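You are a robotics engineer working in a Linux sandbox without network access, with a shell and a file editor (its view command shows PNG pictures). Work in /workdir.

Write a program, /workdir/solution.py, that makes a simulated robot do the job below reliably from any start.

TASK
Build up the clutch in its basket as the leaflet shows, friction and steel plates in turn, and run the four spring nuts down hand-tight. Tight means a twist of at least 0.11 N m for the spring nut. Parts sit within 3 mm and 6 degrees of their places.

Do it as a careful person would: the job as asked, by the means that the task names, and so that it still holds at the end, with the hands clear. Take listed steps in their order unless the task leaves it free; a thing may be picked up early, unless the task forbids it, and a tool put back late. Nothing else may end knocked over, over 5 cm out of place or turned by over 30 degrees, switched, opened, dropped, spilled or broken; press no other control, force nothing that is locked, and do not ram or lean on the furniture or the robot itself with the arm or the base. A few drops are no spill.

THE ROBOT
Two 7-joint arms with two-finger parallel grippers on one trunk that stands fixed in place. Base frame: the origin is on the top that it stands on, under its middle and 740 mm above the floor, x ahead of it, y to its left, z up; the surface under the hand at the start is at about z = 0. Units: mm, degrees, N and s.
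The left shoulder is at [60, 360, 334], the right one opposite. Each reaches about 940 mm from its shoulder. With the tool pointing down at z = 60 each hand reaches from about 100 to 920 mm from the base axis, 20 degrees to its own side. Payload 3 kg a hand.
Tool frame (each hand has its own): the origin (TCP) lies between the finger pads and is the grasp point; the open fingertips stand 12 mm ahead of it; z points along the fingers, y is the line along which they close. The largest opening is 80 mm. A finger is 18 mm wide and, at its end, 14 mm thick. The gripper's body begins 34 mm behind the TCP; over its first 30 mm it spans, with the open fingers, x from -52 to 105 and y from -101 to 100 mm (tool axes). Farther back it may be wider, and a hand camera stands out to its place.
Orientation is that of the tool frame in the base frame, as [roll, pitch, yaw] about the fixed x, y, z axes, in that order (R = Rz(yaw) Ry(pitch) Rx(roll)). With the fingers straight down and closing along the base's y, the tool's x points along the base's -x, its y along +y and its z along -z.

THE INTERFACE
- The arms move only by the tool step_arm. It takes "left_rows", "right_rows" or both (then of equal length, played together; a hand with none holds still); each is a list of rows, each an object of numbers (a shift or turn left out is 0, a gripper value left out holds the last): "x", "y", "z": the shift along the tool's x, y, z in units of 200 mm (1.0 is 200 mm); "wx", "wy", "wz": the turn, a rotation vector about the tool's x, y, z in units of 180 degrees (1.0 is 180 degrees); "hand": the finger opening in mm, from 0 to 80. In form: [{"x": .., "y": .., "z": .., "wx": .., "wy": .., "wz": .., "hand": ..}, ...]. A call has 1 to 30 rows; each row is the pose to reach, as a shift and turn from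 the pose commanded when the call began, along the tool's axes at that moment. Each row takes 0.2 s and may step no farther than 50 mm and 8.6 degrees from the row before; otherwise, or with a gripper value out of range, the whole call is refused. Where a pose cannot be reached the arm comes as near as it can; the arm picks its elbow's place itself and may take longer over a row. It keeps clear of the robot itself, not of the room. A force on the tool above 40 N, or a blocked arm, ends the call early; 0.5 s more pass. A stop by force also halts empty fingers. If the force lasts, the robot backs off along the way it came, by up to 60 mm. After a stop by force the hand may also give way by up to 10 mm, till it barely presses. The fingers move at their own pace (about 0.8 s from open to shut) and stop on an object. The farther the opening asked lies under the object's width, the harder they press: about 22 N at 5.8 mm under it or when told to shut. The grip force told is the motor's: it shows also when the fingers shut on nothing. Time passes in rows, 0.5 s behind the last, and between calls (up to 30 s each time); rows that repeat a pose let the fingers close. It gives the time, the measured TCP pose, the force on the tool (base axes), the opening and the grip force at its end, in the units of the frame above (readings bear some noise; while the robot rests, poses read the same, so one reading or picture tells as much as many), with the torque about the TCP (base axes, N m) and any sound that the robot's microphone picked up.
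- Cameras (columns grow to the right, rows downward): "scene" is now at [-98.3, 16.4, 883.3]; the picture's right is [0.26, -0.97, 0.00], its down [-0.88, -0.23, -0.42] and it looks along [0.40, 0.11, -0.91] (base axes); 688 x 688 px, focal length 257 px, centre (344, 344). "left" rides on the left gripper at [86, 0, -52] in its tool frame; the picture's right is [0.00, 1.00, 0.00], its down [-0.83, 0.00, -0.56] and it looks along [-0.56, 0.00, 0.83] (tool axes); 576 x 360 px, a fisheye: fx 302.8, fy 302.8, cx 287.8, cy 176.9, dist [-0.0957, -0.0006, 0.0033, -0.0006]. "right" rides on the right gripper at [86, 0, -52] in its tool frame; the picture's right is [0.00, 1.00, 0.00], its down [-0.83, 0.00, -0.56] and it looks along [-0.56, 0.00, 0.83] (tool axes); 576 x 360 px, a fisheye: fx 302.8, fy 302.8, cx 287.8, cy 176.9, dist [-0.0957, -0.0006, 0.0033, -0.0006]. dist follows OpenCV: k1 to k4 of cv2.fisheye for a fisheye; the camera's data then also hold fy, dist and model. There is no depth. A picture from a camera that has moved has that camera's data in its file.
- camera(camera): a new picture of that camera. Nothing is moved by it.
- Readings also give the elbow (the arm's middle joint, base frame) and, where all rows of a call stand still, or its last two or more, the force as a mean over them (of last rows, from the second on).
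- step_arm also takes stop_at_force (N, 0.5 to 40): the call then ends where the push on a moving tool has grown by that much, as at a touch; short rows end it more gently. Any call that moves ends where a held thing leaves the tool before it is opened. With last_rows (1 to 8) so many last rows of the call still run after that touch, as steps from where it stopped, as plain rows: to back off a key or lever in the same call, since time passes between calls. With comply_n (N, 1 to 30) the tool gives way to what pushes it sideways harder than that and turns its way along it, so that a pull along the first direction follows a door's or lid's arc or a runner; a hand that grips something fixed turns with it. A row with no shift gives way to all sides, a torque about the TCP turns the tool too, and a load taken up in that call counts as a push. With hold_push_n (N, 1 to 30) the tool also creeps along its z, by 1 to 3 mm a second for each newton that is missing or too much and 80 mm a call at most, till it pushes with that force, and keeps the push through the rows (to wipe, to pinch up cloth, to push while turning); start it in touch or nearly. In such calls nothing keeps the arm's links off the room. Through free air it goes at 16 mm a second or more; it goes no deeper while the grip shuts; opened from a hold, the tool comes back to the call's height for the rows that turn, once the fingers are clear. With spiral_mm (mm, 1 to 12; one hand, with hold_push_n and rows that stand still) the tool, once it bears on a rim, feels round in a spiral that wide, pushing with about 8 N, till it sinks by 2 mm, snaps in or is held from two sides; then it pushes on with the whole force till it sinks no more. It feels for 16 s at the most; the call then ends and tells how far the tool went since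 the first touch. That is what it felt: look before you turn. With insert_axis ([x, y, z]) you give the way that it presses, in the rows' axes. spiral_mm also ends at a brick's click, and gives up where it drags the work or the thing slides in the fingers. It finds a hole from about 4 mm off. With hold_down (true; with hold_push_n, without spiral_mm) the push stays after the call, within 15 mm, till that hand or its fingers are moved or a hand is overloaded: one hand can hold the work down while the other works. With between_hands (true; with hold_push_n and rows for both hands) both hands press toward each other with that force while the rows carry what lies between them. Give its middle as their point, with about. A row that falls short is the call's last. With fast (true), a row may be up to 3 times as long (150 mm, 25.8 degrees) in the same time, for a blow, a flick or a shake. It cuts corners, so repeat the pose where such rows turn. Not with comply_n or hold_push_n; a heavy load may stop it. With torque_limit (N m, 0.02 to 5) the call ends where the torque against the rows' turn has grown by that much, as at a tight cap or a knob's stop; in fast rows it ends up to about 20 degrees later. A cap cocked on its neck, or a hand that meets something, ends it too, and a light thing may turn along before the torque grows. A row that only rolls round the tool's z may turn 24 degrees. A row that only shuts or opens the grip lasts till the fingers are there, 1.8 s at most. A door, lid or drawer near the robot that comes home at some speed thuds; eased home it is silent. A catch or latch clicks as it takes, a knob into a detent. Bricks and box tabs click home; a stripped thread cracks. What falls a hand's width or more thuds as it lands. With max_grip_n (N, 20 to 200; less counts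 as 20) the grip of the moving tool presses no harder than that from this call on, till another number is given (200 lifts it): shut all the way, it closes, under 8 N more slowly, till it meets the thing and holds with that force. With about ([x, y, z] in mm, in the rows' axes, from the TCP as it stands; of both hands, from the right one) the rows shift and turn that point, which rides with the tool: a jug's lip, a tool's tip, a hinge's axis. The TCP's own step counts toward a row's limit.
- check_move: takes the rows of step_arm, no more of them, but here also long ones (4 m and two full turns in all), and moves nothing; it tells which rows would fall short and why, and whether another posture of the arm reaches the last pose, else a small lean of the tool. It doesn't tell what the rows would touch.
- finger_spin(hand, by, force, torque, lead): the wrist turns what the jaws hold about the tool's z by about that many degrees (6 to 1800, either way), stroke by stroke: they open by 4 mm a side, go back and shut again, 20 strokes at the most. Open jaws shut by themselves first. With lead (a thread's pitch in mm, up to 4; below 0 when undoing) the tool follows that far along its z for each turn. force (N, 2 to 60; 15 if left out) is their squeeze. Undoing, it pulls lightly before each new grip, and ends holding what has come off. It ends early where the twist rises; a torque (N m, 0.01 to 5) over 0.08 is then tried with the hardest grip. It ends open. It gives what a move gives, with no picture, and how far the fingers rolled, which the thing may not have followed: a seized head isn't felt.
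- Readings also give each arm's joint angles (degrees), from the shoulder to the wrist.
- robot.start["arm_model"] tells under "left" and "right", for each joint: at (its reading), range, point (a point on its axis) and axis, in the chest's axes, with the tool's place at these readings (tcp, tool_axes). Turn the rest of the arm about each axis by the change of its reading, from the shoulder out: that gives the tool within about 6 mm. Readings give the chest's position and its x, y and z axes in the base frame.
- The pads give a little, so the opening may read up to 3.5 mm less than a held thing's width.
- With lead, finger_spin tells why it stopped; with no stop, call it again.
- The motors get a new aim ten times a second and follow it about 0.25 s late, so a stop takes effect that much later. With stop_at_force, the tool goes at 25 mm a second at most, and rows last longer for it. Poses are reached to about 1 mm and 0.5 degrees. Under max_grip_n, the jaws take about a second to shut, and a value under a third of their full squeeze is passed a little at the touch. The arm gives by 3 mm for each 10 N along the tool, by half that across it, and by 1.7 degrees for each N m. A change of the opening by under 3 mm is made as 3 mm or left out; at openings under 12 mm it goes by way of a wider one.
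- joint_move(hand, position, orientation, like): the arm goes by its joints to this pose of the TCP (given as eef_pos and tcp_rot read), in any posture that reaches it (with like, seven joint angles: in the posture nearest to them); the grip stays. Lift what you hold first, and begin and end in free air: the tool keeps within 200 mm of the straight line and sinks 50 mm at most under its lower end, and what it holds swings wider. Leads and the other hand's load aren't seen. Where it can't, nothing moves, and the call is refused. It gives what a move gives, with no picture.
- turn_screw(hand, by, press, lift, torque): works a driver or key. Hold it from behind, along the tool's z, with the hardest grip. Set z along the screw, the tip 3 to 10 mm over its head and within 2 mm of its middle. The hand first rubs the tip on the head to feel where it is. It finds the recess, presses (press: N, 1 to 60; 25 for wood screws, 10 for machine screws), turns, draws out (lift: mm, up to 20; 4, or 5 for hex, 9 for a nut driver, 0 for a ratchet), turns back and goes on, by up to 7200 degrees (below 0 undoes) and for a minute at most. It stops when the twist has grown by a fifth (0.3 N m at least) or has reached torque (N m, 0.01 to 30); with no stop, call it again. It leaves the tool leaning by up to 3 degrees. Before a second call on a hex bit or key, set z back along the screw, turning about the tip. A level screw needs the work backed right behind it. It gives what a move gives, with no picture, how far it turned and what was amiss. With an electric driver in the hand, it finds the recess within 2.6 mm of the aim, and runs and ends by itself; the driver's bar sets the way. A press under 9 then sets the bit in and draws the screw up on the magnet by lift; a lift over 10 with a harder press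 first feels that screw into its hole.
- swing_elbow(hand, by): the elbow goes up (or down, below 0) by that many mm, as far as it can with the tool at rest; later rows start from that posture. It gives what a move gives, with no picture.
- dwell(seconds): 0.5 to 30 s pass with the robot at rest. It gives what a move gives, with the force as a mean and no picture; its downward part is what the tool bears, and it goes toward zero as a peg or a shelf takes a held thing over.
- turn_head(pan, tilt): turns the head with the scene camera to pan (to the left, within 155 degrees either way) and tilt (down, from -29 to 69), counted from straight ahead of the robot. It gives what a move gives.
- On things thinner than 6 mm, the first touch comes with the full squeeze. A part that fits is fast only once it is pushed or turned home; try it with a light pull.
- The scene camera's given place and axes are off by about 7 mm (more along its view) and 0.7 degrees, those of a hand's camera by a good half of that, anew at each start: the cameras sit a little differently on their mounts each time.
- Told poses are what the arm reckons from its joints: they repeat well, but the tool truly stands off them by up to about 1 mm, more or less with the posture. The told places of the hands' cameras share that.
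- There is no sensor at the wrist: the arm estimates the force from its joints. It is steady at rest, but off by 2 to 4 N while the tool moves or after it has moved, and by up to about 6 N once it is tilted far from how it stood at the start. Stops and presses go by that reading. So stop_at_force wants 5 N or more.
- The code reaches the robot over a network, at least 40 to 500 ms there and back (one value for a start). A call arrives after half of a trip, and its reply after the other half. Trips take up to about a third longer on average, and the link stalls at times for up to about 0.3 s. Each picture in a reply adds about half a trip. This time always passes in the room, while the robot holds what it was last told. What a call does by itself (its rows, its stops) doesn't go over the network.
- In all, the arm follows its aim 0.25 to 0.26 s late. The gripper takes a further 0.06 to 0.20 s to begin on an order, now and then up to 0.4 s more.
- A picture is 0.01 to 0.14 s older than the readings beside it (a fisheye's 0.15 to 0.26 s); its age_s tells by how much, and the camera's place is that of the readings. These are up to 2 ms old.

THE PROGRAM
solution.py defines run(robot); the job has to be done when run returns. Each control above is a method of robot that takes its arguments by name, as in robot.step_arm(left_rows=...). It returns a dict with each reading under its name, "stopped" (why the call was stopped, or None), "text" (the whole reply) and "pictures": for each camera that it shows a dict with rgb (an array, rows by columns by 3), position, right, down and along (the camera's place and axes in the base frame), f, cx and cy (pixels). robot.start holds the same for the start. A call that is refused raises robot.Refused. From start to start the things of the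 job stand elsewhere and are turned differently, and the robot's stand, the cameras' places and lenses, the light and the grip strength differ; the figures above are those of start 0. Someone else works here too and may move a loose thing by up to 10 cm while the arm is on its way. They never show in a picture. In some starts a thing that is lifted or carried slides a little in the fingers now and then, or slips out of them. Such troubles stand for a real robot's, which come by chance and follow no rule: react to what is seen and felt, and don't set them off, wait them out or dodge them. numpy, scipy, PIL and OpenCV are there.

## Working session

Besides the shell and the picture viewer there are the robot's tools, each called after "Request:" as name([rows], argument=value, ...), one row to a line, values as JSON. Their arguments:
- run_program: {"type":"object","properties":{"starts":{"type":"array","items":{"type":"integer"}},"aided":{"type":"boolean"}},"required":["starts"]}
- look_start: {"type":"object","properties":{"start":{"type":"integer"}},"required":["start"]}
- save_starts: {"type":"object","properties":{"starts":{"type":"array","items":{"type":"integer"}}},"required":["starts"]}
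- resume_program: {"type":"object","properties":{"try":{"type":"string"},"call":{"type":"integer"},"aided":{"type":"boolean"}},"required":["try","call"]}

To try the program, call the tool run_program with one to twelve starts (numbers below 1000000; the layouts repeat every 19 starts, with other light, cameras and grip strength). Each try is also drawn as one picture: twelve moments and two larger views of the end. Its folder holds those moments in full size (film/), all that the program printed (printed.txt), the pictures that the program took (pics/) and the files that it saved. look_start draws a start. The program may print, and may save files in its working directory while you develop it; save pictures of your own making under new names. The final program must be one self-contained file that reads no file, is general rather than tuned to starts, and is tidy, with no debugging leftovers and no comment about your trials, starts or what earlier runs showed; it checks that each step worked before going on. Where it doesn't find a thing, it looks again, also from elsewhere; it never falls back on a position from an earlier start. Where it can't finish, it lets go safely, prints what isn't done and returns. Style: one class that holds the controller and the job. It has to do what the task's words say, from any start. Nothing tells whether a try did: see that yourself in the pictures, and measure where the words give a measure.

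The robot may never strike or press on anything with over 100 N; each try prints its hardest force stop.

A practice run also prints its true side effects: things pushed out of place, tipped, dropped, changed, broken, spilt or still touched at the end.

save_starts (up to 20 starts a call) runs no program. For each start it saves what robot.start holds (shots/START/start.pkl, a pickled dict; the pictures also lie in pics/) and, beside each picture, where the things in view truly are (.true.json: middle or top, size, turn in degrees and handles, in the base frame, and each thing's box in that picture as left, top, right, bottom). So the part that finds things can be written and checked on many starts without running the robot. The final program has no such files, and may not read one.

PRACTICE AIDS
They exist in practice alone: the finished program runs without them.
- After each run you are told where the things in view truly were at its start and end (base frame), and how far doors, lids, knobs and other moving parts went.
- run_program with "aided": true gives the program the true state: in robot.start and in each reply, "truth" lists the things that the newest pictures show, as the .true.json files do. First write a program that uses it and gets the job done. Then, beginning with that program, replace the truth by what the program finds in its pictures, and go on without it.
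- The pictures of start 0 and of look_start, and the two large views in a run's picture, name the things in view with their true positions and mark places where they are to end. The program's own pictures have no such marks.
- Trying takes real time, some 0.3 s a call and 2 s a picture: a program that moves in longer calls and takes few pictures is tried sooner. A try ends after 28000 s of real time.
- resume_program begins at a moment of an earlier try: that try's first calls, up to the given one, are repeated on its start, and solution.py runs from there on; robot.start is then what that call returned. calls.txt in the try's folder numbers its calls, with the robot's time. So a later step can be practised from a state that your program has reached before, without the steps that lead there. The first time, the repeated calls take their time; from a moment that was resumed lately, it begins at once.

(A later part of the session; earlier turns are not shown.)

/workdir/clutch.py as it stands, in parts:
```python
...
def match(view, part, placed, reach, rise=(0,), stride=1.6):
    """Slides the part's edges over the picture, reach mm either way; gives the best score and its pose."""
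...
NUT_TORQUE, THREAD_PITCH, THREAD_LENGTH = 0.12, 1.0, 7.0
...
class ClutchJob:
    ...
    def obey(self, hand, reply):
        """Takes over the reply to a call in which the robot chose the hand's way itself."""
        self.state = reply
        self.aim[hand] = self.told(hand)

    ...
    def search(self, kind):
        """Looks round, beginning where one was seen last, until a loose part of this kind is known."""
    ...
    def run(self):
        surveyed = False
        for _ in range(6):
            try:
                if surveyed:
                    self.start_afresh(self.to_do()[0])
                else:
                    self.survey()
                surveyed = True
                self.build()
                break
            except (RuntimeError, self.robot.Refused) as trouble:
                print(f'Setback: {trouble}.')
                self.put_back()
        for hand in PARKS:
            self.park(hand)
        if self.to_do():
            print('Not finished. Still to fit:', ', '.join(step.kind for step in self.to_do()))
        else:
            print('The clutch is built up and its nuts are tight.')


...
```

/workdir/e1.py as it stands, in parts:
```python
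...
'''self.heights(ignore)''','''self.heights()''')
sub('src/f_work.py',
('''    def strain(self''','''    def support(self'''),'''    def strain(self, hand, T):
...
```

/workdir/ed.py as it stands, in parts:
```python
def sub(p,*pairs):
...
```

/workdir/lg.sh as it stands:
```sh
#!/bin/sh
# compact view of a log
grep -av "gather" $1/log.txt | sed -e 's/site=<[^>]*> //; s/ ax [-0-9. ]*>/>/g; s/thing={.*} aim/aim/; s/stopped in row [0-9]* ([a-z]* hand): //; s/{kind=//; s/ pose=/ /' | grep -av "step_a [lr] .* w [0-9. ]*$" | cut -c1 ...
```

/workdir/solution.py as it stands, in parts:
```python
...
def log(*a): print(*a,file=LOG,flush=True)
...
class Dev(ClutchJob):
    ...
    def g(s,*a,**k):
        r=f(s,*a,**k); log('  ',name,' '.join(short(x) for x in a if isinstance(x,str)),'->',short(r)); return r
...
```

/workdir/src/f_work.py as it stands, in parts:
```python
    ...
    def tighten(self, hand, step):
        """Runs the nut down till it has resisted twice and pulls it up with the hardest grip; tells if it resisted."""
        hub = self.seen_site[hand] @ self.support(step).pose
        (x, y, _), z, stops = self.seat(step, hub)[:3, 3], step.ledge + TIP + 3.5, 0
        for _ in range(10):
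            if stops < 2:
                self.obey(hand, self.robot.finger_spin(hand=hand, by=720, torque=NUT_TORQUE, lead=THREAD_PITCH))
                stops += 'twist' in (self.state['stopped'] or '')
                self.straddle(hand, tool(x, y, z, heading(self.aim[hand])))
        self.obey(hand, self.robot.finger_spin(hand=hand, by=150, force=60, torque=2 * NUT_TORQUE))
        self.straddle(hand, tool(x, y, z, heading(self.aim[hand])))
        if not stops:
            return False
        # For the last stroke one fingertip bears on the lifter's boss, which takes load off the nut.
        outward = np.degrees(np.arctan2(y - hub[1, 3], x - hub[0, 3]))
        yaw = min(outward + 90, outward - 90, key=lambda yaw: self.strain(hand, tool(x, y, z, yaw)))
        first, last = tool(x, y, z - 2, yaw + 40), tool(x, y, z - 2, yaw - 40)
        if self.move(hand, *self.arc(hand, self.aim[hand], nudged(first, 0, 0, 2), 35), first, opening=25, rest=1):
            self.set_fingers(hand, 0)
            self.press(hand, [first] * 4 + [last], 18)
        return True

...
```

```bash
cd /workdir; cat > g1.py <<'E'
import glob,re,numpy as np
out={}
for f in sorted(glob.glob('runs/0[2-4]*/log.txt')):
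    L=open(f,errors='ignore').read().split('\n'); pat=''; g=[]
    for l in L:
        if ' spin ' in l:
            m=re.search(r"'fingers rolled': ([-\d.]+), 'strokes': (\d+)",l)
            pat+='T' if 'twist' in l else '.'
        elif re.match(r'\s+tighten',l): pat+='|'
        m=re.search(r'step_a r.* w 1[45]\.\d ([\d.]+)',l)
        if m: g.append(float(m[1]))
    if '|' in pat and int(f[5:8]) not in range(28,40): print(f[5:-8].ljust(14),'%.0f'%np.median(g),pat)
E
python3 g1.py | sort -k2 -n | cut -c1-110
```

```text
027_start33    20 ...T.|...T.|...T.|...TT.T.|
045_start99    20 ...TT.|...TT.|...TT.|...TT.|
048_start129   20 ...TT.|...TT.|...TT.|...T.T.|
025_start25    21 ...T.|...TT.|
025_start26    21 ...TT.|...T.|...T.|...T.|
025_start28    21 ...T.|...T.|...TTTT.|...T..TT|TTT.|
040_start61    21 ...TT.|...TT.|...TT.|...TT.|
024_start0     22 ...T.|...TT.|...T.|...TT.|
042_start89    22 ...TT.|...TT.|...TT.|...TT.|
048_start131   22 ...TT.|...TT.|...TT.|...TT.|
027_start36    23 ...T.|...T.|...T.|...T.|
027_start51    23 ...TTT.|...T.|.....T.|...TTTT.|.TTTTT.|
040_start75    23 ...TT.|...TT.|...TT.|...TT.|
042_start64    23 ...TT.|..TT.|...TT.|...TT.|
042_start77    24 ..TT.|...TT.|...TT.|...TT.|
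048_start128   24 ...TT.|...TT.|...TT.|...TT.|
040_start73    25 ...TT.|...TT.|...TT.|...TT.|
042_start84    25 ...T.T.|...T.T.|.....T.T.|...T..T.|
042_start76    26 ...TT.|...TT.|...TT.|...TT.|
045_start101   26 ....TT.|...TT.|...TT.|
045_start104   26 ...T.T.|...TT.|....TT.|
025_start20    27 ...T.|...TT.|...T.|...TTT.|
025_start21    27 ...T.|...T.|...T.|...TTT.T|T.|
048_start123   27 ....T..T.|...T.......|...TT.|...T.T.|
025_start23    28 ...T.|..TT.|...T.|...T.|
027_start48    28 ...TTTT.|...T.|...T.|...T.|
040_start66    29 ...TT.|..TT.|...TT.|..TT.|
045_start100   29 ...TT.|...TT.|...TT.|...TT.|
027_start34    30 ...TTTTT|TTTTTTTT|TT...TT.|.TTTTTTT|
040_start57    30 ..TT.|...TT.|...TT.|...TT.|
027_start46    31 ...TT.|..TTT|...T.|...TT.|
048_start124   31 ...TT.|...TT.|...TT.|...TT.|
027_start44    32 ...T.|...TT.|...T.|...T.|
048_start120   32 ...TT.|...TT.|...TT.|...TT.|
045_start103   34 ...TT.|...TT.|...TT.|
045_start105   34 ...TT.|...TT.|...TTT|
048_start130   34 ....TT.|...TT.|...TT.|....TT.|
040_start58    35 ...TT.|...TT.|...TT.|...TT.|
040_start62    35 ...TT.|...TT.
042_start62    35 ...TT.|..TT.|...TT.|...TT.|
045_start102   35 ...TT.|..TT.|...TT.|
042_start87    36 ...TT.|...TT.|...TT.|...TT.|
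048_start126   36 ...TT.|...TTT|...TTT|...TTT|
025_start24    38 ...T.|...TT.|...TT|...T.|
027_start50    38 ...TT|...TT|...TT|...TT|
040_start72    38 ...TT.|...T.T.|...T.T.|...TT.|
042_start79    38 ...TT.|...TT.|...TT.|...TT.|
045_start106   38 ...TT.|...TT.|...TT.|
048_start121   38 ...TTT|...TTT|...TTT|...TTT|
027_start22    39 ...TT.|...TT.|...TT.|...TTT.|
040_start59    39 ..TT.|...T.T.|....|...TT.|
040_start71    39 ...TT.|...TT.|...T.T.|...TT.|
040_start74    39 ...TTT|...TTT|...TTT|...TTT|
042_start59    39 ...TT.|T.T.|...TT.|...TT.|...TT.|
042_start88    39 ...TTT|...TTT|...TTT|...TTT|
042_start86    40 ...TTT|...TTT|...TTT|...TTT|
027_start49    41 ...TT|...TT|...TT|...TT|
042_start82    41 ...TT.|...TTT|...TTT|
045_start107   42 ...TTT|...TTT|...TTT|
048_start122   42 ...TTT|...TTT|...TTT|...TTT|
048_start125   42 ...TTT|...TTT|...TTT|...TTT|
025_start30    43 ...TTT|...TT|...TTT.|...TT|
045_start98    43 ...TTT|...TTT|...TTT|...TTT|
048_start127   43 ...TT.|...TT.|...TT.|...TT.|
024_start11    44 ...TTT|...TT|...TT|
024_start7     44 ...TTT|...TTT|...TT|
```

```bash
cd /workdir; for s in 122; do echo "--- $s"; sh lg.sh runs/048_start$s 200 | awk '/held thing left/{n=26} n>0{print; n--}' | grep -av "park\|joint_\|check {"; done
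```

```text
--- 122
   #48 t115 step_a r [283.4, 129.8, 91.5] F [-0.7, -0.5, 2.6] M [0.17, 0.08, 0.23] w 0.0 32.7  the held thing left the tool; the commanded pose is now the measured one 
   insert right -> False
   find_stray washer -> False
   sight view61 moved [ 0.4 -0.3 -0.9  1.6 -1.1 -0.1] <283.38 129.38 43.83 yaw -0.1 lean 1.9> [0.62] site 283.0 129.6 -0.0 0.0
   sits  -> True
== step 2 hub call 61 t 149 cpu 16
   plan  -> None
   plan  -> {pose=<239.9 278.7 48.6 yaw 142.3 tilt 0.0> held=<0.0 0.0 11.7 yaw 135.0 tilt 0.6> pitch=0 offset=[0, 0] cost=0.91 width=62.70 hand=right aim=fit goal=<283.1 129.6 87.1 yaw 135.0 tilt 0.6>
   seen view64 hub <242.00 278.96 38.27 yaw 7.3 lean 0.2> share=0.40 stray=False range=142.72}
   lower right -> -0.20
   measure_hold  -> <0.3 -0.2 10.6 yaw 135.0 tilt 0.2>
   pick  -> True
   has_slid  -> False
   sight view73 moved [ 0.1 -0.1 -0.1 -0.1 -0.  -0.2] <283.62 129.94 105.55 yaw -0.1 lean 0.6> [0.34] site 282.9 129.4 0.1 0.1
   lower right -> 2.21
   insert right -> True
   sight view78 moved [-0.3  0.2 -0.1 -0.1 -0.1 -0.3] <282.65 129.69 75.34 yaw -0.3 lean 0.1> [0.34] site 282.9 129.4 0.1 -0.1
   sits  -> True
== step 3 friction plate call 78 t 178 cpu 17
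   plan  -> None
   plan  -> {pose=<460.7 129.7 24.3 yaw 90.1 tilt 0.0> held=<-0.0 -0.0 6.8 yaw 90.0 tilt 0.1> pitch=0 offset=[0, 0] cost=0.02 width=57.00 hand=right aim=fit goal=<282.9 129.4 57.9 yaw 89.9 tilt 0.1>}
   seen view81 friction plate <461.02 129.73 17.80 yaw -0.0 lean 0.3> share=0.54 stray=False range=140.12}
   lower right -> -0.09
   measure_hold  -> <0.8 -0.7 6.2 yaw 90.3 tilt 0.2>
   pick  -> True
   has_slid  -> False
   #291 t599 step_a r [408.8, -58.1, 99.0] F [1.7, 0.1, 2.0] M [0.0, 0.09, 0.28] w 0.0 32.7  the held thing left the tool; the commanded pose is now the measured one 
   new view294 spring <422.55 -103.59 21.02 yaw -0.2 lean 0.4> share=0.63 stray=False range=187.58}
   insert right -> False
   find_stray spring -> False
   sight view296 moved [ 1.7  3.2  1.8 -1.4 -0.8 -0.1] <303.20 114.24 79.94 yaw -0.2 lean 1.7> [0.17] site 283.5 129.3 0.4 -0.0 hub -0.2 0.1 -0.0
   sits  -> False
   perched  -> None
   sight view298 moved [-1.3 -3.1  2.8 -0.9 -1.9 -0. ] <300.39 107.94 80.91 yaw -0.1 lean 2.1> [0.13] site 283.2 129.5 0.2 0.1 hub -0.2 0.1 -0.1
   sits  -> False
   perched  -> None
   sight view300 moved [ 2.9  1.5  2.  -1.2  0.2  0. ] <304.24 112.68 80.13 yaw -0.0 lean 1.2> [0.20] site 282.8 129.3 0.4 -0.0 hub 0.0 0.1 -0.1
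   sits  -> False
   perched  -> None
   find_stray spring -> False
== step 12 spring call 300 t 613 cpu 38
   plan  -> None
   plan  -> {pose=<422.5 -103.6 35.5 yaw 74.8 tilt 0.0> held=<-0.0 -0.0 14.5 yaw 75.0 tilt 0.4> pitch=0 offset=[0, 0] cost=5.17 width=17.30 hand=right aim=fit goal=<301.1 111.0 92.6 yaw 135.0 tilt 0.4
   seen view303 spring <422.45 -103.40 20.60 yaw -0.1 lean 0.2> share=0.73 stray=False range=146.71}
   lower right -> 0.40
   measure_hold  -> <-0.4 -0.8 15.5 yaw 74.8 tilt 0.6>
   pick  -> True
   has_slid  -> False
   sight view311 moved [-0.1 -0.6 -0.1 -0.7 -0.4 -0. ] <302.18 111.65 119.95 yaw 60.3 lean 0.7> [0.53] site 283.4 129.2 0.4 -0.0 hub -0.1 0.1 -0.3
   #312 t636 step_a r [301.5, 110.7, 95.7] F [-1.0, 1.4, 4.3] M [-0.16, -0.18, 0.21] w 16.9 41.9  FORCE 
   lower right -> 4.45
   lower right -> 3.65
   #572 t1850 step_a r [347.9, 77.4, 127.5] F [0.2, -0.6, 1.6] M [0.29, -0.04, 0.14] w 0.0 32.7  the held thing left the tool; the commanded pose is now the measured one 
   new view575 pin <383.57 41.78 18.06 yaw -0.2 lean 0.1> share=0.38 stray=False range=196.75}
   insert right -> False
   find_stray pin -> False
   sight view577 moved [-0.9 -0.3 -0.9  0.2 -0.2 -0. ] <282.32 130.44 103.90 yaw -0.4 lean 0.3> [0.11] site 283.6 129.7 0.2 -0.0 hub 0.2 -0.1 -1.2 lifter -0.4 1.3 -0.3
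   sits  -> False
   perched  -> None
   sight view579 moved [-0.2 -1.7 -2.7  1.4  0.3  0. ] <282.80 129.08 102.06 yaw -0.4 lean 1.5> [0.16] site 283.7 129.6 0.3 -0.1 hub 0.3 -0.1 -1.2 lifter -0.4 1.0 -0.6
   sits  -> False
   perched  -> None
   sight view581 moved [ 0.   0.4  1.4  1.8 -0.4 -0. ] <283.06 131.55 106.23 yaw -0.4 lean 1.8> [0.17] site 283.6 129.8 0.2 0.0 hub 0.3 -0.2 -1.1 lifter -0.5 1.1 -0.2
   sits  -> False
   perched  -> None
   find_stray pin -> False
== step 19 pin call 581 t 1863 cpu 69
   plan  -> None
   plan  -> {pose=<383.6 41.8 30.2 yaw 104.8 tilt 0.0> held=<-0.0 0.0 12.2 yaw 105.0 tilt 0.1> pitch=0 offset=[0, 0] cost=0.29 width=16.00 hand=right aim=fit goal=<282.9 131.0 117.0 yaw 90.0 tilt 0.1>
   seen view584 pin <383.28 41.36 17.95 yaw 0.3 lean 0.1> share=0.63 stray=False range=144.27}
   lower right -> -0.10
   measure_hold  -> <-0.5 -0.6 12.4 yaw 104.4 tilt 0.1>
   pick  -> True
   has_slid  -> False
   sight view592 moved [ 0.2  0.3 -0.1 -0.2 -0.   0. ] <283.26 131.66 117.47 yaw -14.6 lean 0.3> [0.45] site 283.7 129.6 0.1 -0.1 hub 0.3 -0.2 -1.1 lifter -0.4 1.2 -0.2
   lower right -> 2.27
   insert right -> True
   sight view597 moved [-0.3  0.3 -0.1  0.8  0.9 -0. ] <282.98 131.75 104.70 yaw -0.5 lean 1.2> [0.63] site 283.8 129.6 0.2 -0.1 hub 0.3 -0.1 -1.2 lifter -0.4 1.2 -0.2
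```

```bash
cd /workdir; for s in 126 127; do echo "--- $s"; sh lg.sh runs/048_start$s 200 | awk '/held thing left/{n=22} n>0{print; n--}' | grep -av "park\|joint_\|check {"; done; echo "--- 128";  sh lg.sh runs/048_start128 200 | grep -a -B16 -A12 "insert right -> False" | grep -av "park\|joint_\|check {"
```

```text
--- 126
   #374 t893 step_a r [308.6, 12.3, 111.9] F [0.0, -2.0, -2.8] M [0.09, -0.04, -0.05] w 0.0 27.9  the held thing left the tool; the commanded pose is now the measured one 
   new view377 nut <315.37 -14.92 16.33 yaw -0.0 lean 0.3> share=0.52 stray=False range=192.23}
   insert right -> False
   find_stray nut -> False
   perched  -> None
   perched  -> None
   perched  -> None
   find_stray nut -> False
== step 15 nut call 383 t 906 cpu 44
   plan  -> None
   plan  -> {pose=<315.4 -14.9 28.5 yaw 90.0 tilt 0.0> held=<0.0 0.0 12.2 yaw 90.0 tilt 0.3> pitch=0 offset=[0, 0] cost=7.55 width=16.00 hand=right aim=fit goal=<262.3 112.2 114.3 yaw 134.9 tilt 0.3>}
   seen view386 nut <315.46 -14.71 16.28 yaw 1.0 lean 0.2> share=0.62 stray=False range=143.64}
   lower right -> 0.40
   measure_hold  -> <-0.4 1.0 12.5 yaw 88.7 tilt 0.9>
   pick  -> True
   has_slid  -> False
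   sight view394 moved [ 0.1  0.4  0.3 -0.6 -0.1  0. ] <262.08 112.53 116.63 yaw 46.0 lean 0.4> [0.39] site 281.0 129.8 0.5 -0.2 hub 0.0 0.2 -0.9 lifter -0.0 1.1 -1.3
   #395 t925 step_a r [263.2, 112.2, 120.6] F [0.1, -1.6, 0.4] M [0.08, -0.09, 0.22] w 14.8 35.7  FORCE 
   lower right -> 1.83
   insert right -> True
   #396 t974 spin [263.4, 111.7, 118.0] [-180.0, -0.6, -45.5] F [0.7, -0.7, 0.1] M [-0.08, 0.15, 0.14] w 25.5 None {'fingers rolled': 720.0, 'strokes': 6}
   lower right -> 1.00
--- 127
   #509 t1929 step_a r [323.8, 42.5, 113.6] F [-0.5, -1.2, -1.5] M [-0.14, -0.16, -0.02] w 0.0 33.3  the held thing left the tool; the commanded pose is now the measured one 
   new view512 bearing <368.74 -0.52 13.36 yaw -0.7 lean 0.0> share=0.34 stray=False range=202.16}
   insert right -> False
   find_stray bearing -> False
   sight view514 moved [-0.2 -0.4  1.   0.5 -0.6 -0.1] <280.61 131.00 100.04 yaw -2.4 lean 0.8> [0.20] site 281.1 130.7 0.2 -0.3 hub 0.2 0.1 -1.3 lifter -0.2 0.9 -2.0
   sits  -> False
   perched  -> None
   sight view516 moved [ 1.6 -0.5 -1.1 -1.9  1.  -0.1] <282.48 131.08 97.91 yaw -2.4 lean 2.2> [0.19] site 280.9 130.9 -0.0 -0.3 hub 0.2 0.1 -1.4 lifter -0.2 0.7 -2.1
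   sits  -> False
   perched  -> None
   sight view518 moved [-1.  -0.8  1.5  2.6 -1.2 -0. ] <279.60 130.87 100.54 yaw -2.3 lean 2.9> [0.17] site 281.1 131.2 -0.1 -0.2 hub 0.2 0.1 -1.4 lifter -0.4 0.6 -2.3
   sits  -> False
   perched  -> None
   find_stray bearing -> False
== step 18 bearing call 518 t 1943 cpu 63
   plan  -> None
   plan  -> {pose=<368.7 -0.5 23.5 yaw 164.3 tilt 0.0> held=<0.0 0.0 10.1 yaw 165.0 tilt 0.0> pitch=0 offset=[0, 0] cost=21.09 width=26.00 hand=right aim=fit goal=<280.7 131.8 109.1 yaw 89.9 tilt 0.0>
   seen view521 bearing <368.24 -0.56 12.71 yaw 0.3 lean 0.1> share=0.59 stray=False range=142.72}
   lower right -> 0.00
   measure_hold  -> <-0.8 -0.2 10.8 yaw 164.0 tilt 0.1>
   pick  -> True
   has_slid  -> False
--- 128
   #109 t230 step_a r [280.8, 131.3, 88.6] F [1.4, -0.1, -0.8] M [-0.02, 0.15, 0.01] w 62.8 23.9  FORCE 
   lower right -> 4.96
   #110 t235 step_a r [281.2, 130.1, 89.1] F [1.9, 1.4, -0.3] M [-0.16, 0.18, 0.07] w 62.8 24.3  it sank and bears again, or is held from two sides; the commanded pose is now the measured one {'the ri
   has_slid  -> False
   sight view112 moved [-0.4  0.2 -0.2  0.2  0.2 -0. ] <280.90 130.98 106.52 yaw -0.3 lean 0.2> [0.28] site 281.1 130.7 0.3 0.1
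   #113 t242 step_a r [280.9, 131.5, 88.5] F [0.9, 0.2, 0.1] M [-0.21, 0.09, 0.15] w 62.8 24.2  FORCE 
   lower right -> 4.67
   lower right -> 4.67
   #115 t261 step_a r [279.8, 132.3, 88.8] F [2.8, -0.6, 4.5] M [0.15, 0.21, 0.1] w 62.7 23.5   {'the right tool went since the first touch': [-1.5, 0.8, 0.2]}
   has_slid  -> False
   sight view117 moved [ 0.9 -0.6 -0.1  0.1 -0.7  0.5] <281.52 128.43 103.34 yaw 0.1 lean 0.5> [0.29] site 281.1 130.9 0.1 0.0
   #118 t268 step_a r [280.2, 132.1, 88.9] F [1.1, -1.1, -0.8] M [0.02, 0.12, 0.18] w 62.7 23.7  FORCE 
   lower right -> 4.99
   #119 t270 step_a r [280.3, 131.9, 88.8] F [0.8, -0.9, -0.7] M [0.11, -0.01, 0.12] w 62.7 24.8  FORCE 
   lower right -> 4.89
   #120 t277 step_a r [279.8, 132.8, 88.5] F [1.2, -1.3, -0.4] M [-0.03, 0.2, 0.08] w 62.7 24.3  it sank and bears again, or is held from two sides; the commanded pose is now the measured one {'the ri
   insert right -> False
   #123 t286 step_a r [318.7, 308.7, 52.1] F [1.8, -1.0, -2.2] M [-0.06, 0.28, 0.0] w 62.7 23.0  FORCE 
   lower right -> 3.60
   seen view126 hub <319.88 307.65 38.39 yaw 91.1 lean 0.1> range=146.38 stray=False share=0.36}
== step 2 hub call 126 t 289 cpu 17
   plan  -> None
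   plan  -> {pose=<319.9 307.6 49.1 yaw 136.1 tilt 0.0> held=<0.0 0.0 10.7 yaw 45.0 tilt 0.1> pitch=0 offset=[0, 0] cost=0.88 width=62.70 hand=right aim=fit goal=<281.1 130.9 86.1 yaw 135.0 tilt 0.1>}
   seen view129 hub <319.70 307.61 38.37 yaw 1.2 lean 0.1> range=145.51 stray=False share=0.35}
   lower right -> -0.00
   measure_hold  -> <0.5 0.4 10.6 yaw 134.9 tilt 0.1>
   pick  -> True
   has_slid  -> False
   sight view137 moved [ 0.3 -0.2  0.4  0.1  0.  -0.1] <281.72 130.21 105.05 yaw 0.1 lean 0.1> [0.31] site 281.2 130.7 0.3 -0.1
```

```bash
cd /workdir; PYTHONPATH=/workdir python3 - <<'E'
from ed import sub
sub('src/f_work.py', """        for _ in range(10):
            if stops < 2:
                self.obey(hand, self.robot.finger_spin(hand=hand, by=720, torque=NUT_TORQUE, lead=THREAD_PITCH))
""","""        # Slippery pads may not carry the whole twist; the last stroke then makes up the rest.
        for torque in [NUT_TORQUE] * 6 + [0.75 * NUT_TORQUE] * 4:
            if stops < 2:
                self.obey(hand, self.robot.finger_spin(hand=hand, by=720, torque=torque, lead=THREAD_PITCH))
""")
E
sh mk.sh; cat src/a_geometry.py src/c_pictures.py
```

```text
"""Builds up a motorcycle clutch in its basket with two arms and their hand cameras (units: mm, degrees, N)."""
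from contextlib import suppress
from functools import partial
from itertools import product
from types import SimpleNamespace as Record

import cv2
import numpy as np
from scipy.ndimage import gaussian_filter1d, maximum_filter
from scipy.spatial.transform import Rotation


# ---------------------------------------------------------------- poses (4 x 4 matrices)

def pose(x=0.0, y=0.0, z=0.0, rx=0.0, ry=0.0, rz=0.0):
    """A shift and a rotation vector as one matrix."""
    T = np.eye(4)
    T[:3, :3] = cv2.Rodrigues(np.radians([float(rx), ry, rz]))[0]
    T[:3, 3] = x, y, z
    return T


def numbers(T):
    """The six numbers that pose() makes T of."""
    return np.r_[T[:3, 3], Rotation.from_matrix(T[:3, :3]).as_rotvec(degrees=True)]


def inverse(T):
    return np.linalg.inv(T)


def carry(T, points):
    return np.asarray(points, float) @ T[:3, :3].T + T[:3, 3]


def nudged(T, *change, **named):
    """T shifted, and turned about its own origin, along the axes of the frame that it is given in."""
    moved = pose(*change, **named)
    moved[:3, :3] = moved[:3, :3] @ T[:3, :3]
    moved[:3, 3] += T[:3, 3]
    return moved


def heading(T):
    """The turn about the vertical, read from the y axis, which stays level when T is pitched."""
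    return np.degrees(np.arctan2(-T[0, 1], T[1, 1]))


def lean(T):
    return np.degrees(np.arccos(np.clip(T[2, 2], -1, 1)))


def lying(T):
    return 45 < lean(T) < 135


def facing(T):
    """The turn about the vertical of a resting part: that of its axis if it lies."""
    return np.degrees(np.arctan2(T[1, 2], T[0, 2])) if lying(T) else heading(T)


def apart(A, B):
    return np.hypot(*(A[:2, 3] - B[:2, 3]))


def wrap(angle, period=360.0):
    return (angle + period / 2) % period - period / 2


def line(poses, pace):
    """Steps of at most pace mm and 8 degrees from pose to pose."""
    path = []
    for first, last in zip(poses, poses[1:]):
        change = numbers(inverse(first) @ last)
        count = int(max(np.linalg.norm(change[:3]) / pace, np.linalg.norm(change[3:]) / 8)) + 1
        path += [first @ pose(*change * (i + 1) / count) for i in range(count)]
    return path


def tool(x, y, z, yaw=0.0, pitch=0.0):
    """A hand that points down; with pitch its fingers swing toward its camera's side."""
    return pose(x, y, z, rz=yaw) @ pose(ry=pitch + 180)


def backed(T, rise):
    """A hand drawn back from its work till it is rise higher; a pitched one goes half way between back and up."""
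    up = [0, 0, 1] - T[2, 1] * T[:3, 1]
    way = up / np.linalg.norm(up) - T[:3, 2]
    return nudged(T, *way * rise / way[2])


# ---------------------------------------------------------------- pictures

def prepare(picture, camera, opening):
    """A hand camera's picture with its colour slopes, in units of the grain, where the hand is not in the way."""
    view = Record(**picture, told=np.eye(4))
    u, _, vt = np.linalg.svd(np.array([view.right, view.down, view.along], float).T)
    view.told[:3, :3], view.told[:3, 3] = u @ vt, view.position
    height, width = view.rgb.shape[:2]
    column, row = np.meshgrid(np.arange(width) - view.cx, np.arange(height) - view.cy)
    view.valid = np.uint8((np.hypot(column, row) < 0.91 * view.f) & (row < 0.6 * view.f - 0.15 * abs(column)))
    view.valid[[0, 1, -2, -1]] = view.valid[:, [0, 1, -2, -1]] = 0
    for side in (-1, 1):
        corners = [(x, side * (opening / 2 + y), z) for x in (-10, 10) for y, z in FINGER_PROFILE]
        pixels = project(view, carry(inverse(camera), corners))
        cv2.fillConvexPoly(view.valid, cv2.convexHull(np.int32(pixels)), 0)
    view.smooth = cv2.GaussianBlur(view.rgb.astype(np.float32), (0, 0), 0.7)
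    channels = view.smooth @ np.float32([[1, 1, 0.5], [1.5, -1, 0.5], [0.5, 0, -1]])
    dx, dy = (cv2.Scharr(channels, cv2.CV_32F, *order) for order in ((1, 0), (0, 1)))
    grain = np.maximum(np.percentile(np.hypot(dx, dy)[view.valid > 0], 40, axis=0), 16)
    view.dx, view.dy = dx, dy = [np.float32(d / grain * view.valid[..., None]) for d in (dx, dy)]
    doubled = np.stack([np.sum(dx * dx - dy * dy, -1), np.sum(2 * dx * dy, -1)], -1)
    view.grain = cv2.GaussianBlur(doubled / (np.sum(dx * dx + dy * dy, -1, keepdims=True) + 30), (0, 0), 0.8)
    return view


def project(view, points):
    """Pixels of points that are given in the camera's frame."""
    x, y, z = np.moveaxis(points, -1, 0)
    r = np.maximum(np.hypot(x, y), 1e-6)
    angle = np.arctan2(r, z)
    bent = np.where(angle < 1.4, angle * np.polyval([*view.dist[::-1], 1], angle * angle), 9) / r
    return np.stack([x * bent * view.f + view.cx, y * bent * view.fy + view.cy], -1)


def sample(image, pixels, blend=cv2.INTER_LINEAR):
    """The image's values at any array of pixels."""
    flat = np.float32(pixels).reshape(-1, 2)
    padded = np.zeros((len(flat) // 256 + 1, 256, 2), np.float32)
    padded.reshape(-1, 2)[:len(flat)] = flat
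    values = cv2.remap(image, padded, None, blend).reshape(-1, *image.shape[2:])
    return values[:len(flat)].reshape(*pixels.shape[:-1], *image.shape[2:])


def in_sight(view, points, others=()):
    """Which points (camera's frame) lie in the picture and not behind the other (part, pose) pairs."""
    seen = sample(view.valid, project(view, points), cv2.INTER_NEAREST) > 0
    for other, placed in others:
        there = inverse(placed)
        seen[seen] = ~blocked(other, carry(there, points[seen]), there[:3, 3])
    return seen


def pixels_and_normals(view, placed, points, tangents):
    pixels = project(view, carry(placed, points))
    way = project(view, carry(placed, points + 0.1 * tangents)) - pixels
    return pixels, way[:, ::-1] * [1, -1] / np.maximum(np.linalg.norm(way, axis=1, keepdims=True), 1e-9)


def crossings(view, pixels, normals, reach):
    """The places and strengths of the picture's edges along each normal."""
    steps = np.arange(-reach - 1, reach + 1.1, 0.5)
    probes = pixels[:, None] + steps[:, None] * normals[:, None]
    dx, dy, (nx, ny) = sample(view.dx, probes), sample(view.dy, probes), np.float32(normals.T[..., None, None])
    across, along = np.sum((dx * nx + dy * ny) ** 2, -1), np.sum((dy * nx - dx * ny) ** 2, -1)
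    level = gaussian_filter1d(np.sqrt(across), 1.0, axis=1)
    before, here, after = level[:, :-2], level[:, 1:-1], level[:, 2:]
    peak = (here > before) & (here >= after)
    places = steps[1:-1] + 0.25 * (after - before) / np.where(peak, 2 * here - before - after, np.inf)
    strength = np.maximum(across - 2 * along, 0) / (across + along + 12)
    return places, peak * strength[:, 1:-1] * (0.5 + 0.5 * here / (here.max(1, keepdims=True) + 1e-6))


def fit(sights, spread, reach=3.0):
    """Finds the numbers x that lay edges best on pictures.

    sights: (view, part, x -> the part's pose in the camera's frame, solids in the way) for each sight;
    spread: how far each number may be expected from 0; reach: how many pixels the edges may be off at first.
    Gives x and, for each sight, the share of its edges that lie on the picture's.
    """
    x = np.zeros(len(spread))
    for blurs in ((reach, reach / 1.5, reach / 2.2), (max(reach / 3, 1.0), 0.8), (0.6, 0.6)):
        found = []
        for view, part, placed, others in sights:
            T = placed(x)
            points, tangents = edges(part, inverse(T)[:3, 3])
            seen = in_sight(view, carry(T, points), others)
            points = points[seen]
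            pixels, normals = pixels_and_normals(view, T, points, tangents[seen])
            places, strength = crossings(view, pixels, normals, 2.5 * blurs[0])
            slope = np.zeros((len(points), len(x)))
            for i, step in enumerate(np.eye(len(x)) * 0.05):
                moved = placed(x + step)
                if not np.array_equal(moved, T):
                    slope[:, i] = np.sum((project(view, carry(moved, points)) - pixels) * normals, 1) / 0.05
            found.append((slope, places + (slope @ x)[:, None], strength))
        for blur in np.repeat(blurs, 4):
            matrix, vector, shares = np.diag(1 / np.square(spread)), np.zeros(len(x)), []
            for slope, places, strength in found:
                weight = strength * np.exp(-0.5 * ((places - (slope @ x)[:, None]) / blur) ** 2)
                shares.append(np.minimum(weight.sum(1), 1).sum() / max(len(weight), 20))
                weight /= (weight.sum(1, keepdims=True) + 0.25) * blur ** 2 * 2
                matrix += slope.T @ (slope * weight.sum(1, keepdims=True))
                vector += slope.T @ np.sum(weight * places, 1)
            x = np.linalg.solve(matrix, vector)
    return x, np.array(shares)


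def refine(view, part, placed, spread, reach=2.5, others=()):
    """The share of fitting edges and the pose (base frame) of one part that is near a given pose."""
    x, shares = fit([(view, part, lambda x: view.eye @ nudged(placed, *x), [(o, view.eye @ T) for o, T in others])],
                    spread, reach)
    return shares[0], nudged(placed, *x)


def match(view, part, placed, reach, rise=(0,), stride=1.6):
    """Slides the part's edges over the picture, reach mm either way; gives the best score and its pose."""
    T = view.eye @ placed
    points, tangents = edges(part, inverse(T)[:3, 3])
    points, tangents = (a[::len(points) // 130 + 1] for a in (points, tangents))
    nx, ny = pixels_and_normals(view, T, points, tangents)[1].T
    steps = np.linspace(-reach, reach, 2 * int(reach * view.f / np.linalg.norm(T[:3, 3]) / stride) + 3)
    shifts = np.stack(np.meshgrid(steps, steps, rise), -1).reshape(-1, 3)
    points, grain, scores = np.float32(carry(T, points)), np.c_[nx * nx - ny * ny, 2 * nx * ny], []
    for some in np.array_split(np.float32(shifts @ view.eye[:3, :3].T), len(shifts) // 400 + 1):
        scores.extend(np.mean(np.sum(sample(view.grain, project(view, points + some[:, None])) * grain, -1), 1))
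    return max(scores), nudged(placed, *shifts[np.argmax(scores)])


def agreement(views, part, placed, shifts, count):
    """How well some count of the part's edges lie on the blurred edges of the pictures, after each of the shifts."""
    scores = np.zeros(len(shifts))
    for view in views:
        points, tangents = edges(part, inverse(view.eye @ nudged(placed, *np.median(shifts, 0)))[:3, 3])
        ends = [np.float32(carry(view.eye @ placed, points + step * tangents)[::len(points) // count + 1])
                for step in (0, 0.3)]
        for some in np.array_split(np.arange(len(shifts)), len(shifts) // 1000 + 1):
            here, there = (project(view, end + np.float32(shifts[some] @ view.eye[:3, :3].T)[:, None]) for end in ends)
            (dx, dy), (cos, sin) = np.moveaxis(there - here, -1, 0), np.moveaxis(sample(view.blurred, here), -1, 0)
            scores[some] += np.mean(((dy * dy - dx * dx) * cos - 2 * dx * dy * sin) / (dx * dx + dy * dy + 1e-9), 1)
    return scores


def seek(views, kind, poses, others):
    """The share of fitting edges and the pose of a part that several pictures show among other (part, pose) pairs.

    poses: the turns in which it may be, each with its places.
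    """
    part, offers, starts, found = PARTS[kind], [], [], []
    for view in views:
        news = np.ones(view.valid.shape, np.float32)
        for other, T in others:
            points = carry(view.eye @ T, edges(other, inverse(view.eye @ T)[:3, 3])[0])
            for pixel in project(view, points[in_sight(view, points, [(o, view.eye @ U) for o, U in others])]):
                cv2.circle(news, np.rint(pixel).astype(int), 2, 0.3, -1)
        view.blurred = cv2.GaussianBlur(view.grain * news[..., None], (0, 0), 1.5)
    for turn, places in poses:
        scores = agreement(views, part, turn, places, 50)
        offers += [(scores[i], nudged(turn, *places[i])) for i in np.argsort(-scores)[:40]]
    for _, T in sorted(offers, key=lambda offer: -offer[0]):
        if len(starts) < 36 and all(apart(T, other) > 5 or T[:3, 2] @ other[:3, 2] < 0.95 for other in starts):
            starts.append(T)
    for T in starts:
        T = max((T @ way for way in ways(kind) if lean(way) < 1),
                key=lambda T: agreement(views, part, T, np.zeros((1, 3)), 200)[0])
        lowest = T[2, 3] - 4 - part.radius / 4
        for reach in (6, 3):
            x, shares = fit([(view, part, lambda x, eye=view.eye: eye @ nudged(T, *x),
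                              [(other, view.eye @ U) for other, U in others]) for view in views], SEEK_SPREAD, reach)
            T = nudged(T, *x)
        found.append((np.sort(shares)[1] * (T[2, 3] > lowest), T))
    return max(found, key=lambda one: one[0])


def ground(view, level=15.0, cell=2.0):
    """The picture as a map of a level plane: its points, where it is known, and its tints against the surroundings."""
    camera = inverse(view.eye)
    half = min(1.1 * camera[2, 3] + 130, 400)
    steps = np.arange(-half, half, cell)
    points = np.stack(np.meshgrid(camera[0, 3] + steps, camera[1, 3] + steps, [level]), -1)[:, :, 0]
    pixels = project(view, carry(view.eye, points))
    known = sample(view.valid, pixels, cv2.INTER_NEAREST) > 0
    known &= np.linalg.norm(points - camera[:3, 3], axis=-1) < 2.2 * (camera[2, 3] - level) + 20
    tints = np.log(sample(view.smooth, pixels) + 6) @ np.float32([[1, 0, 0], [-1, -1, 1], [0, 1, 0]])
    tints = np.where(known[..., None], tints - np.median(tints[known], 0), 0)
    coded = np.uint8(np.clip(tints * [100, 100, 50] + 128, 0, 255))
    near, far = ((cv2.medianBlur(coded, int(span / cell) | 1) - 128.0) / [100, 100, 50] for span in (60, 240))
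    return Record(points=points, known=known, cell=cell, fine=tints - near, coarse=tints - far)


def seeds(plane, part, free):
    """The free places of a ground map whose tint suits the part, best first."""
    tint, weights = np.array(part.tint), np.array([1, 1, 0.08])
    contrast = plane.coarse if part.band[1] - part.band[0] > 30 or part.radius > 70 else plane.fine
    amount = contrast @ (tint * weights) / (tint ** 2 @ weights)
    stray = np.sqrt((contrast - amount[..., None] * tint) ** 2 @ weights / (tint ** 2 @ weights))
    likeness = np.float32(np.clip(np.minimum(amount, 1.5) - 0.7 * stray, 0, 1) * (plane.known & free))
    inner, outer = part.band
    steps = np.arange(-(outer // plane.cell) - 6, outer // plane.cell + 7) * plane.cell
    r = np.hypot(*np.meshgrid(steps, steps))
    band, around = (r >= inner) & (r <= outer), (r > outer + 4) & (r < outer + 12) | (r < inner - 6)
    response = cv2.filter2D(likeness, -1, band / band.sum() - around / around.sum(), borderType=cv2.BORDER_CONSTANT)
    peaks = (response == maximum_filter(response, int(outer * 1.5 / plane.cell) | 1)) & (response > 0.12) & free
    order = np.argsort(-response[peaks])
    return plane.points[peaks][order], response[peaks][order]
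```

```bash
cd /workdir; PYTHONPATH=/workdir python3 - <<'E'
from ed import sub
sub('src/f_work.py', "except (RuntimeError, self.robot.Refused) as trouble:", "except (RuntimeError, ValueError, self.robot.Refused) as trouble:",
"        # Slippery pads may not carry the whole twist; the last stroke then makes up the rest.\n","        # A weak grip may not carry the whole twist; the last stroke then makes up the rest.\n")
E
sh mk.sh; awk 'length>120{print FILENAME":"FNR}' clutch.py; cp -r src src_049; cp clutch.py solution.py; python3 -m pyflakes solution.py 2>&1 | head; python3 -c "import solution; print(solution.run)"; grep -n "^class \|open(\|pickle\|truth\|sleep\|print(" solution.py; grep -n "#" solution.py | grep -v -- "-----" | cut -c1-150
```

```text
python3.13: No module named pyflakes
<function run at 0x7fd15f0c9bc0>
594:class ClutchJob:
1534:                print(f'Setback: {trouble}.')
1539:            print('Not finished. Still to fit:', ', '.join(step.kind for step in self.to_do()))
1541:            print('The clutch is built up and its nuts are tight.')
136:# period: the turn after which a part looks the same (0: round); tint: its log red/green, log blue/green and
137:# log brightness against its surroundings, between the radii of band; proof: how well tint and edges together
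138:# must match before a blot in a picture counts as this part.
502:        # At rest, no small change of its lean lets the part sink.
537:# Points of the hand, and how far the robot keeps them from the middle of either arm's foot.
542:# The work board as seen from the basket's axis: boxes (x0, x1, y0, y1, top) and posts (x, y, radius, top).
553:# How each part is held from above: height of the fingertips over its foot, how much higher they may go, the
554:# width gripped, the opening on the way there (a smaller one grips from inside) and the hand's turn against the basket.
562:# The leaflet's steps: the part, the part that locates it and its place on that, and three heights: of its foot when
563:# seated, of what the foot has to clear on the way in, and of what the fingertips would come down on.
582:# Where a hand looks from: distance and bearing from its arm's base, height, the hand's turn and its pitch.
649:            # Rows count from the pose last commanded, which is never told: the readings keep its estimate true.
1074:            # Close to an arm's foot, one finger may have to rake the thing in.
1254:            # A part that has fallen on the pressure plate is drawn out from under the lifter.
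1356:            # Where the fingertips would come down on the assembly, they stop short and the part drops the rest.
1384:        # A weak grip may not carry the whole twist; the last stroke then makes up the rest.
1394:        # For the last stroke one fingertip bears on the lifter's boss, which takes load off the nut.
```

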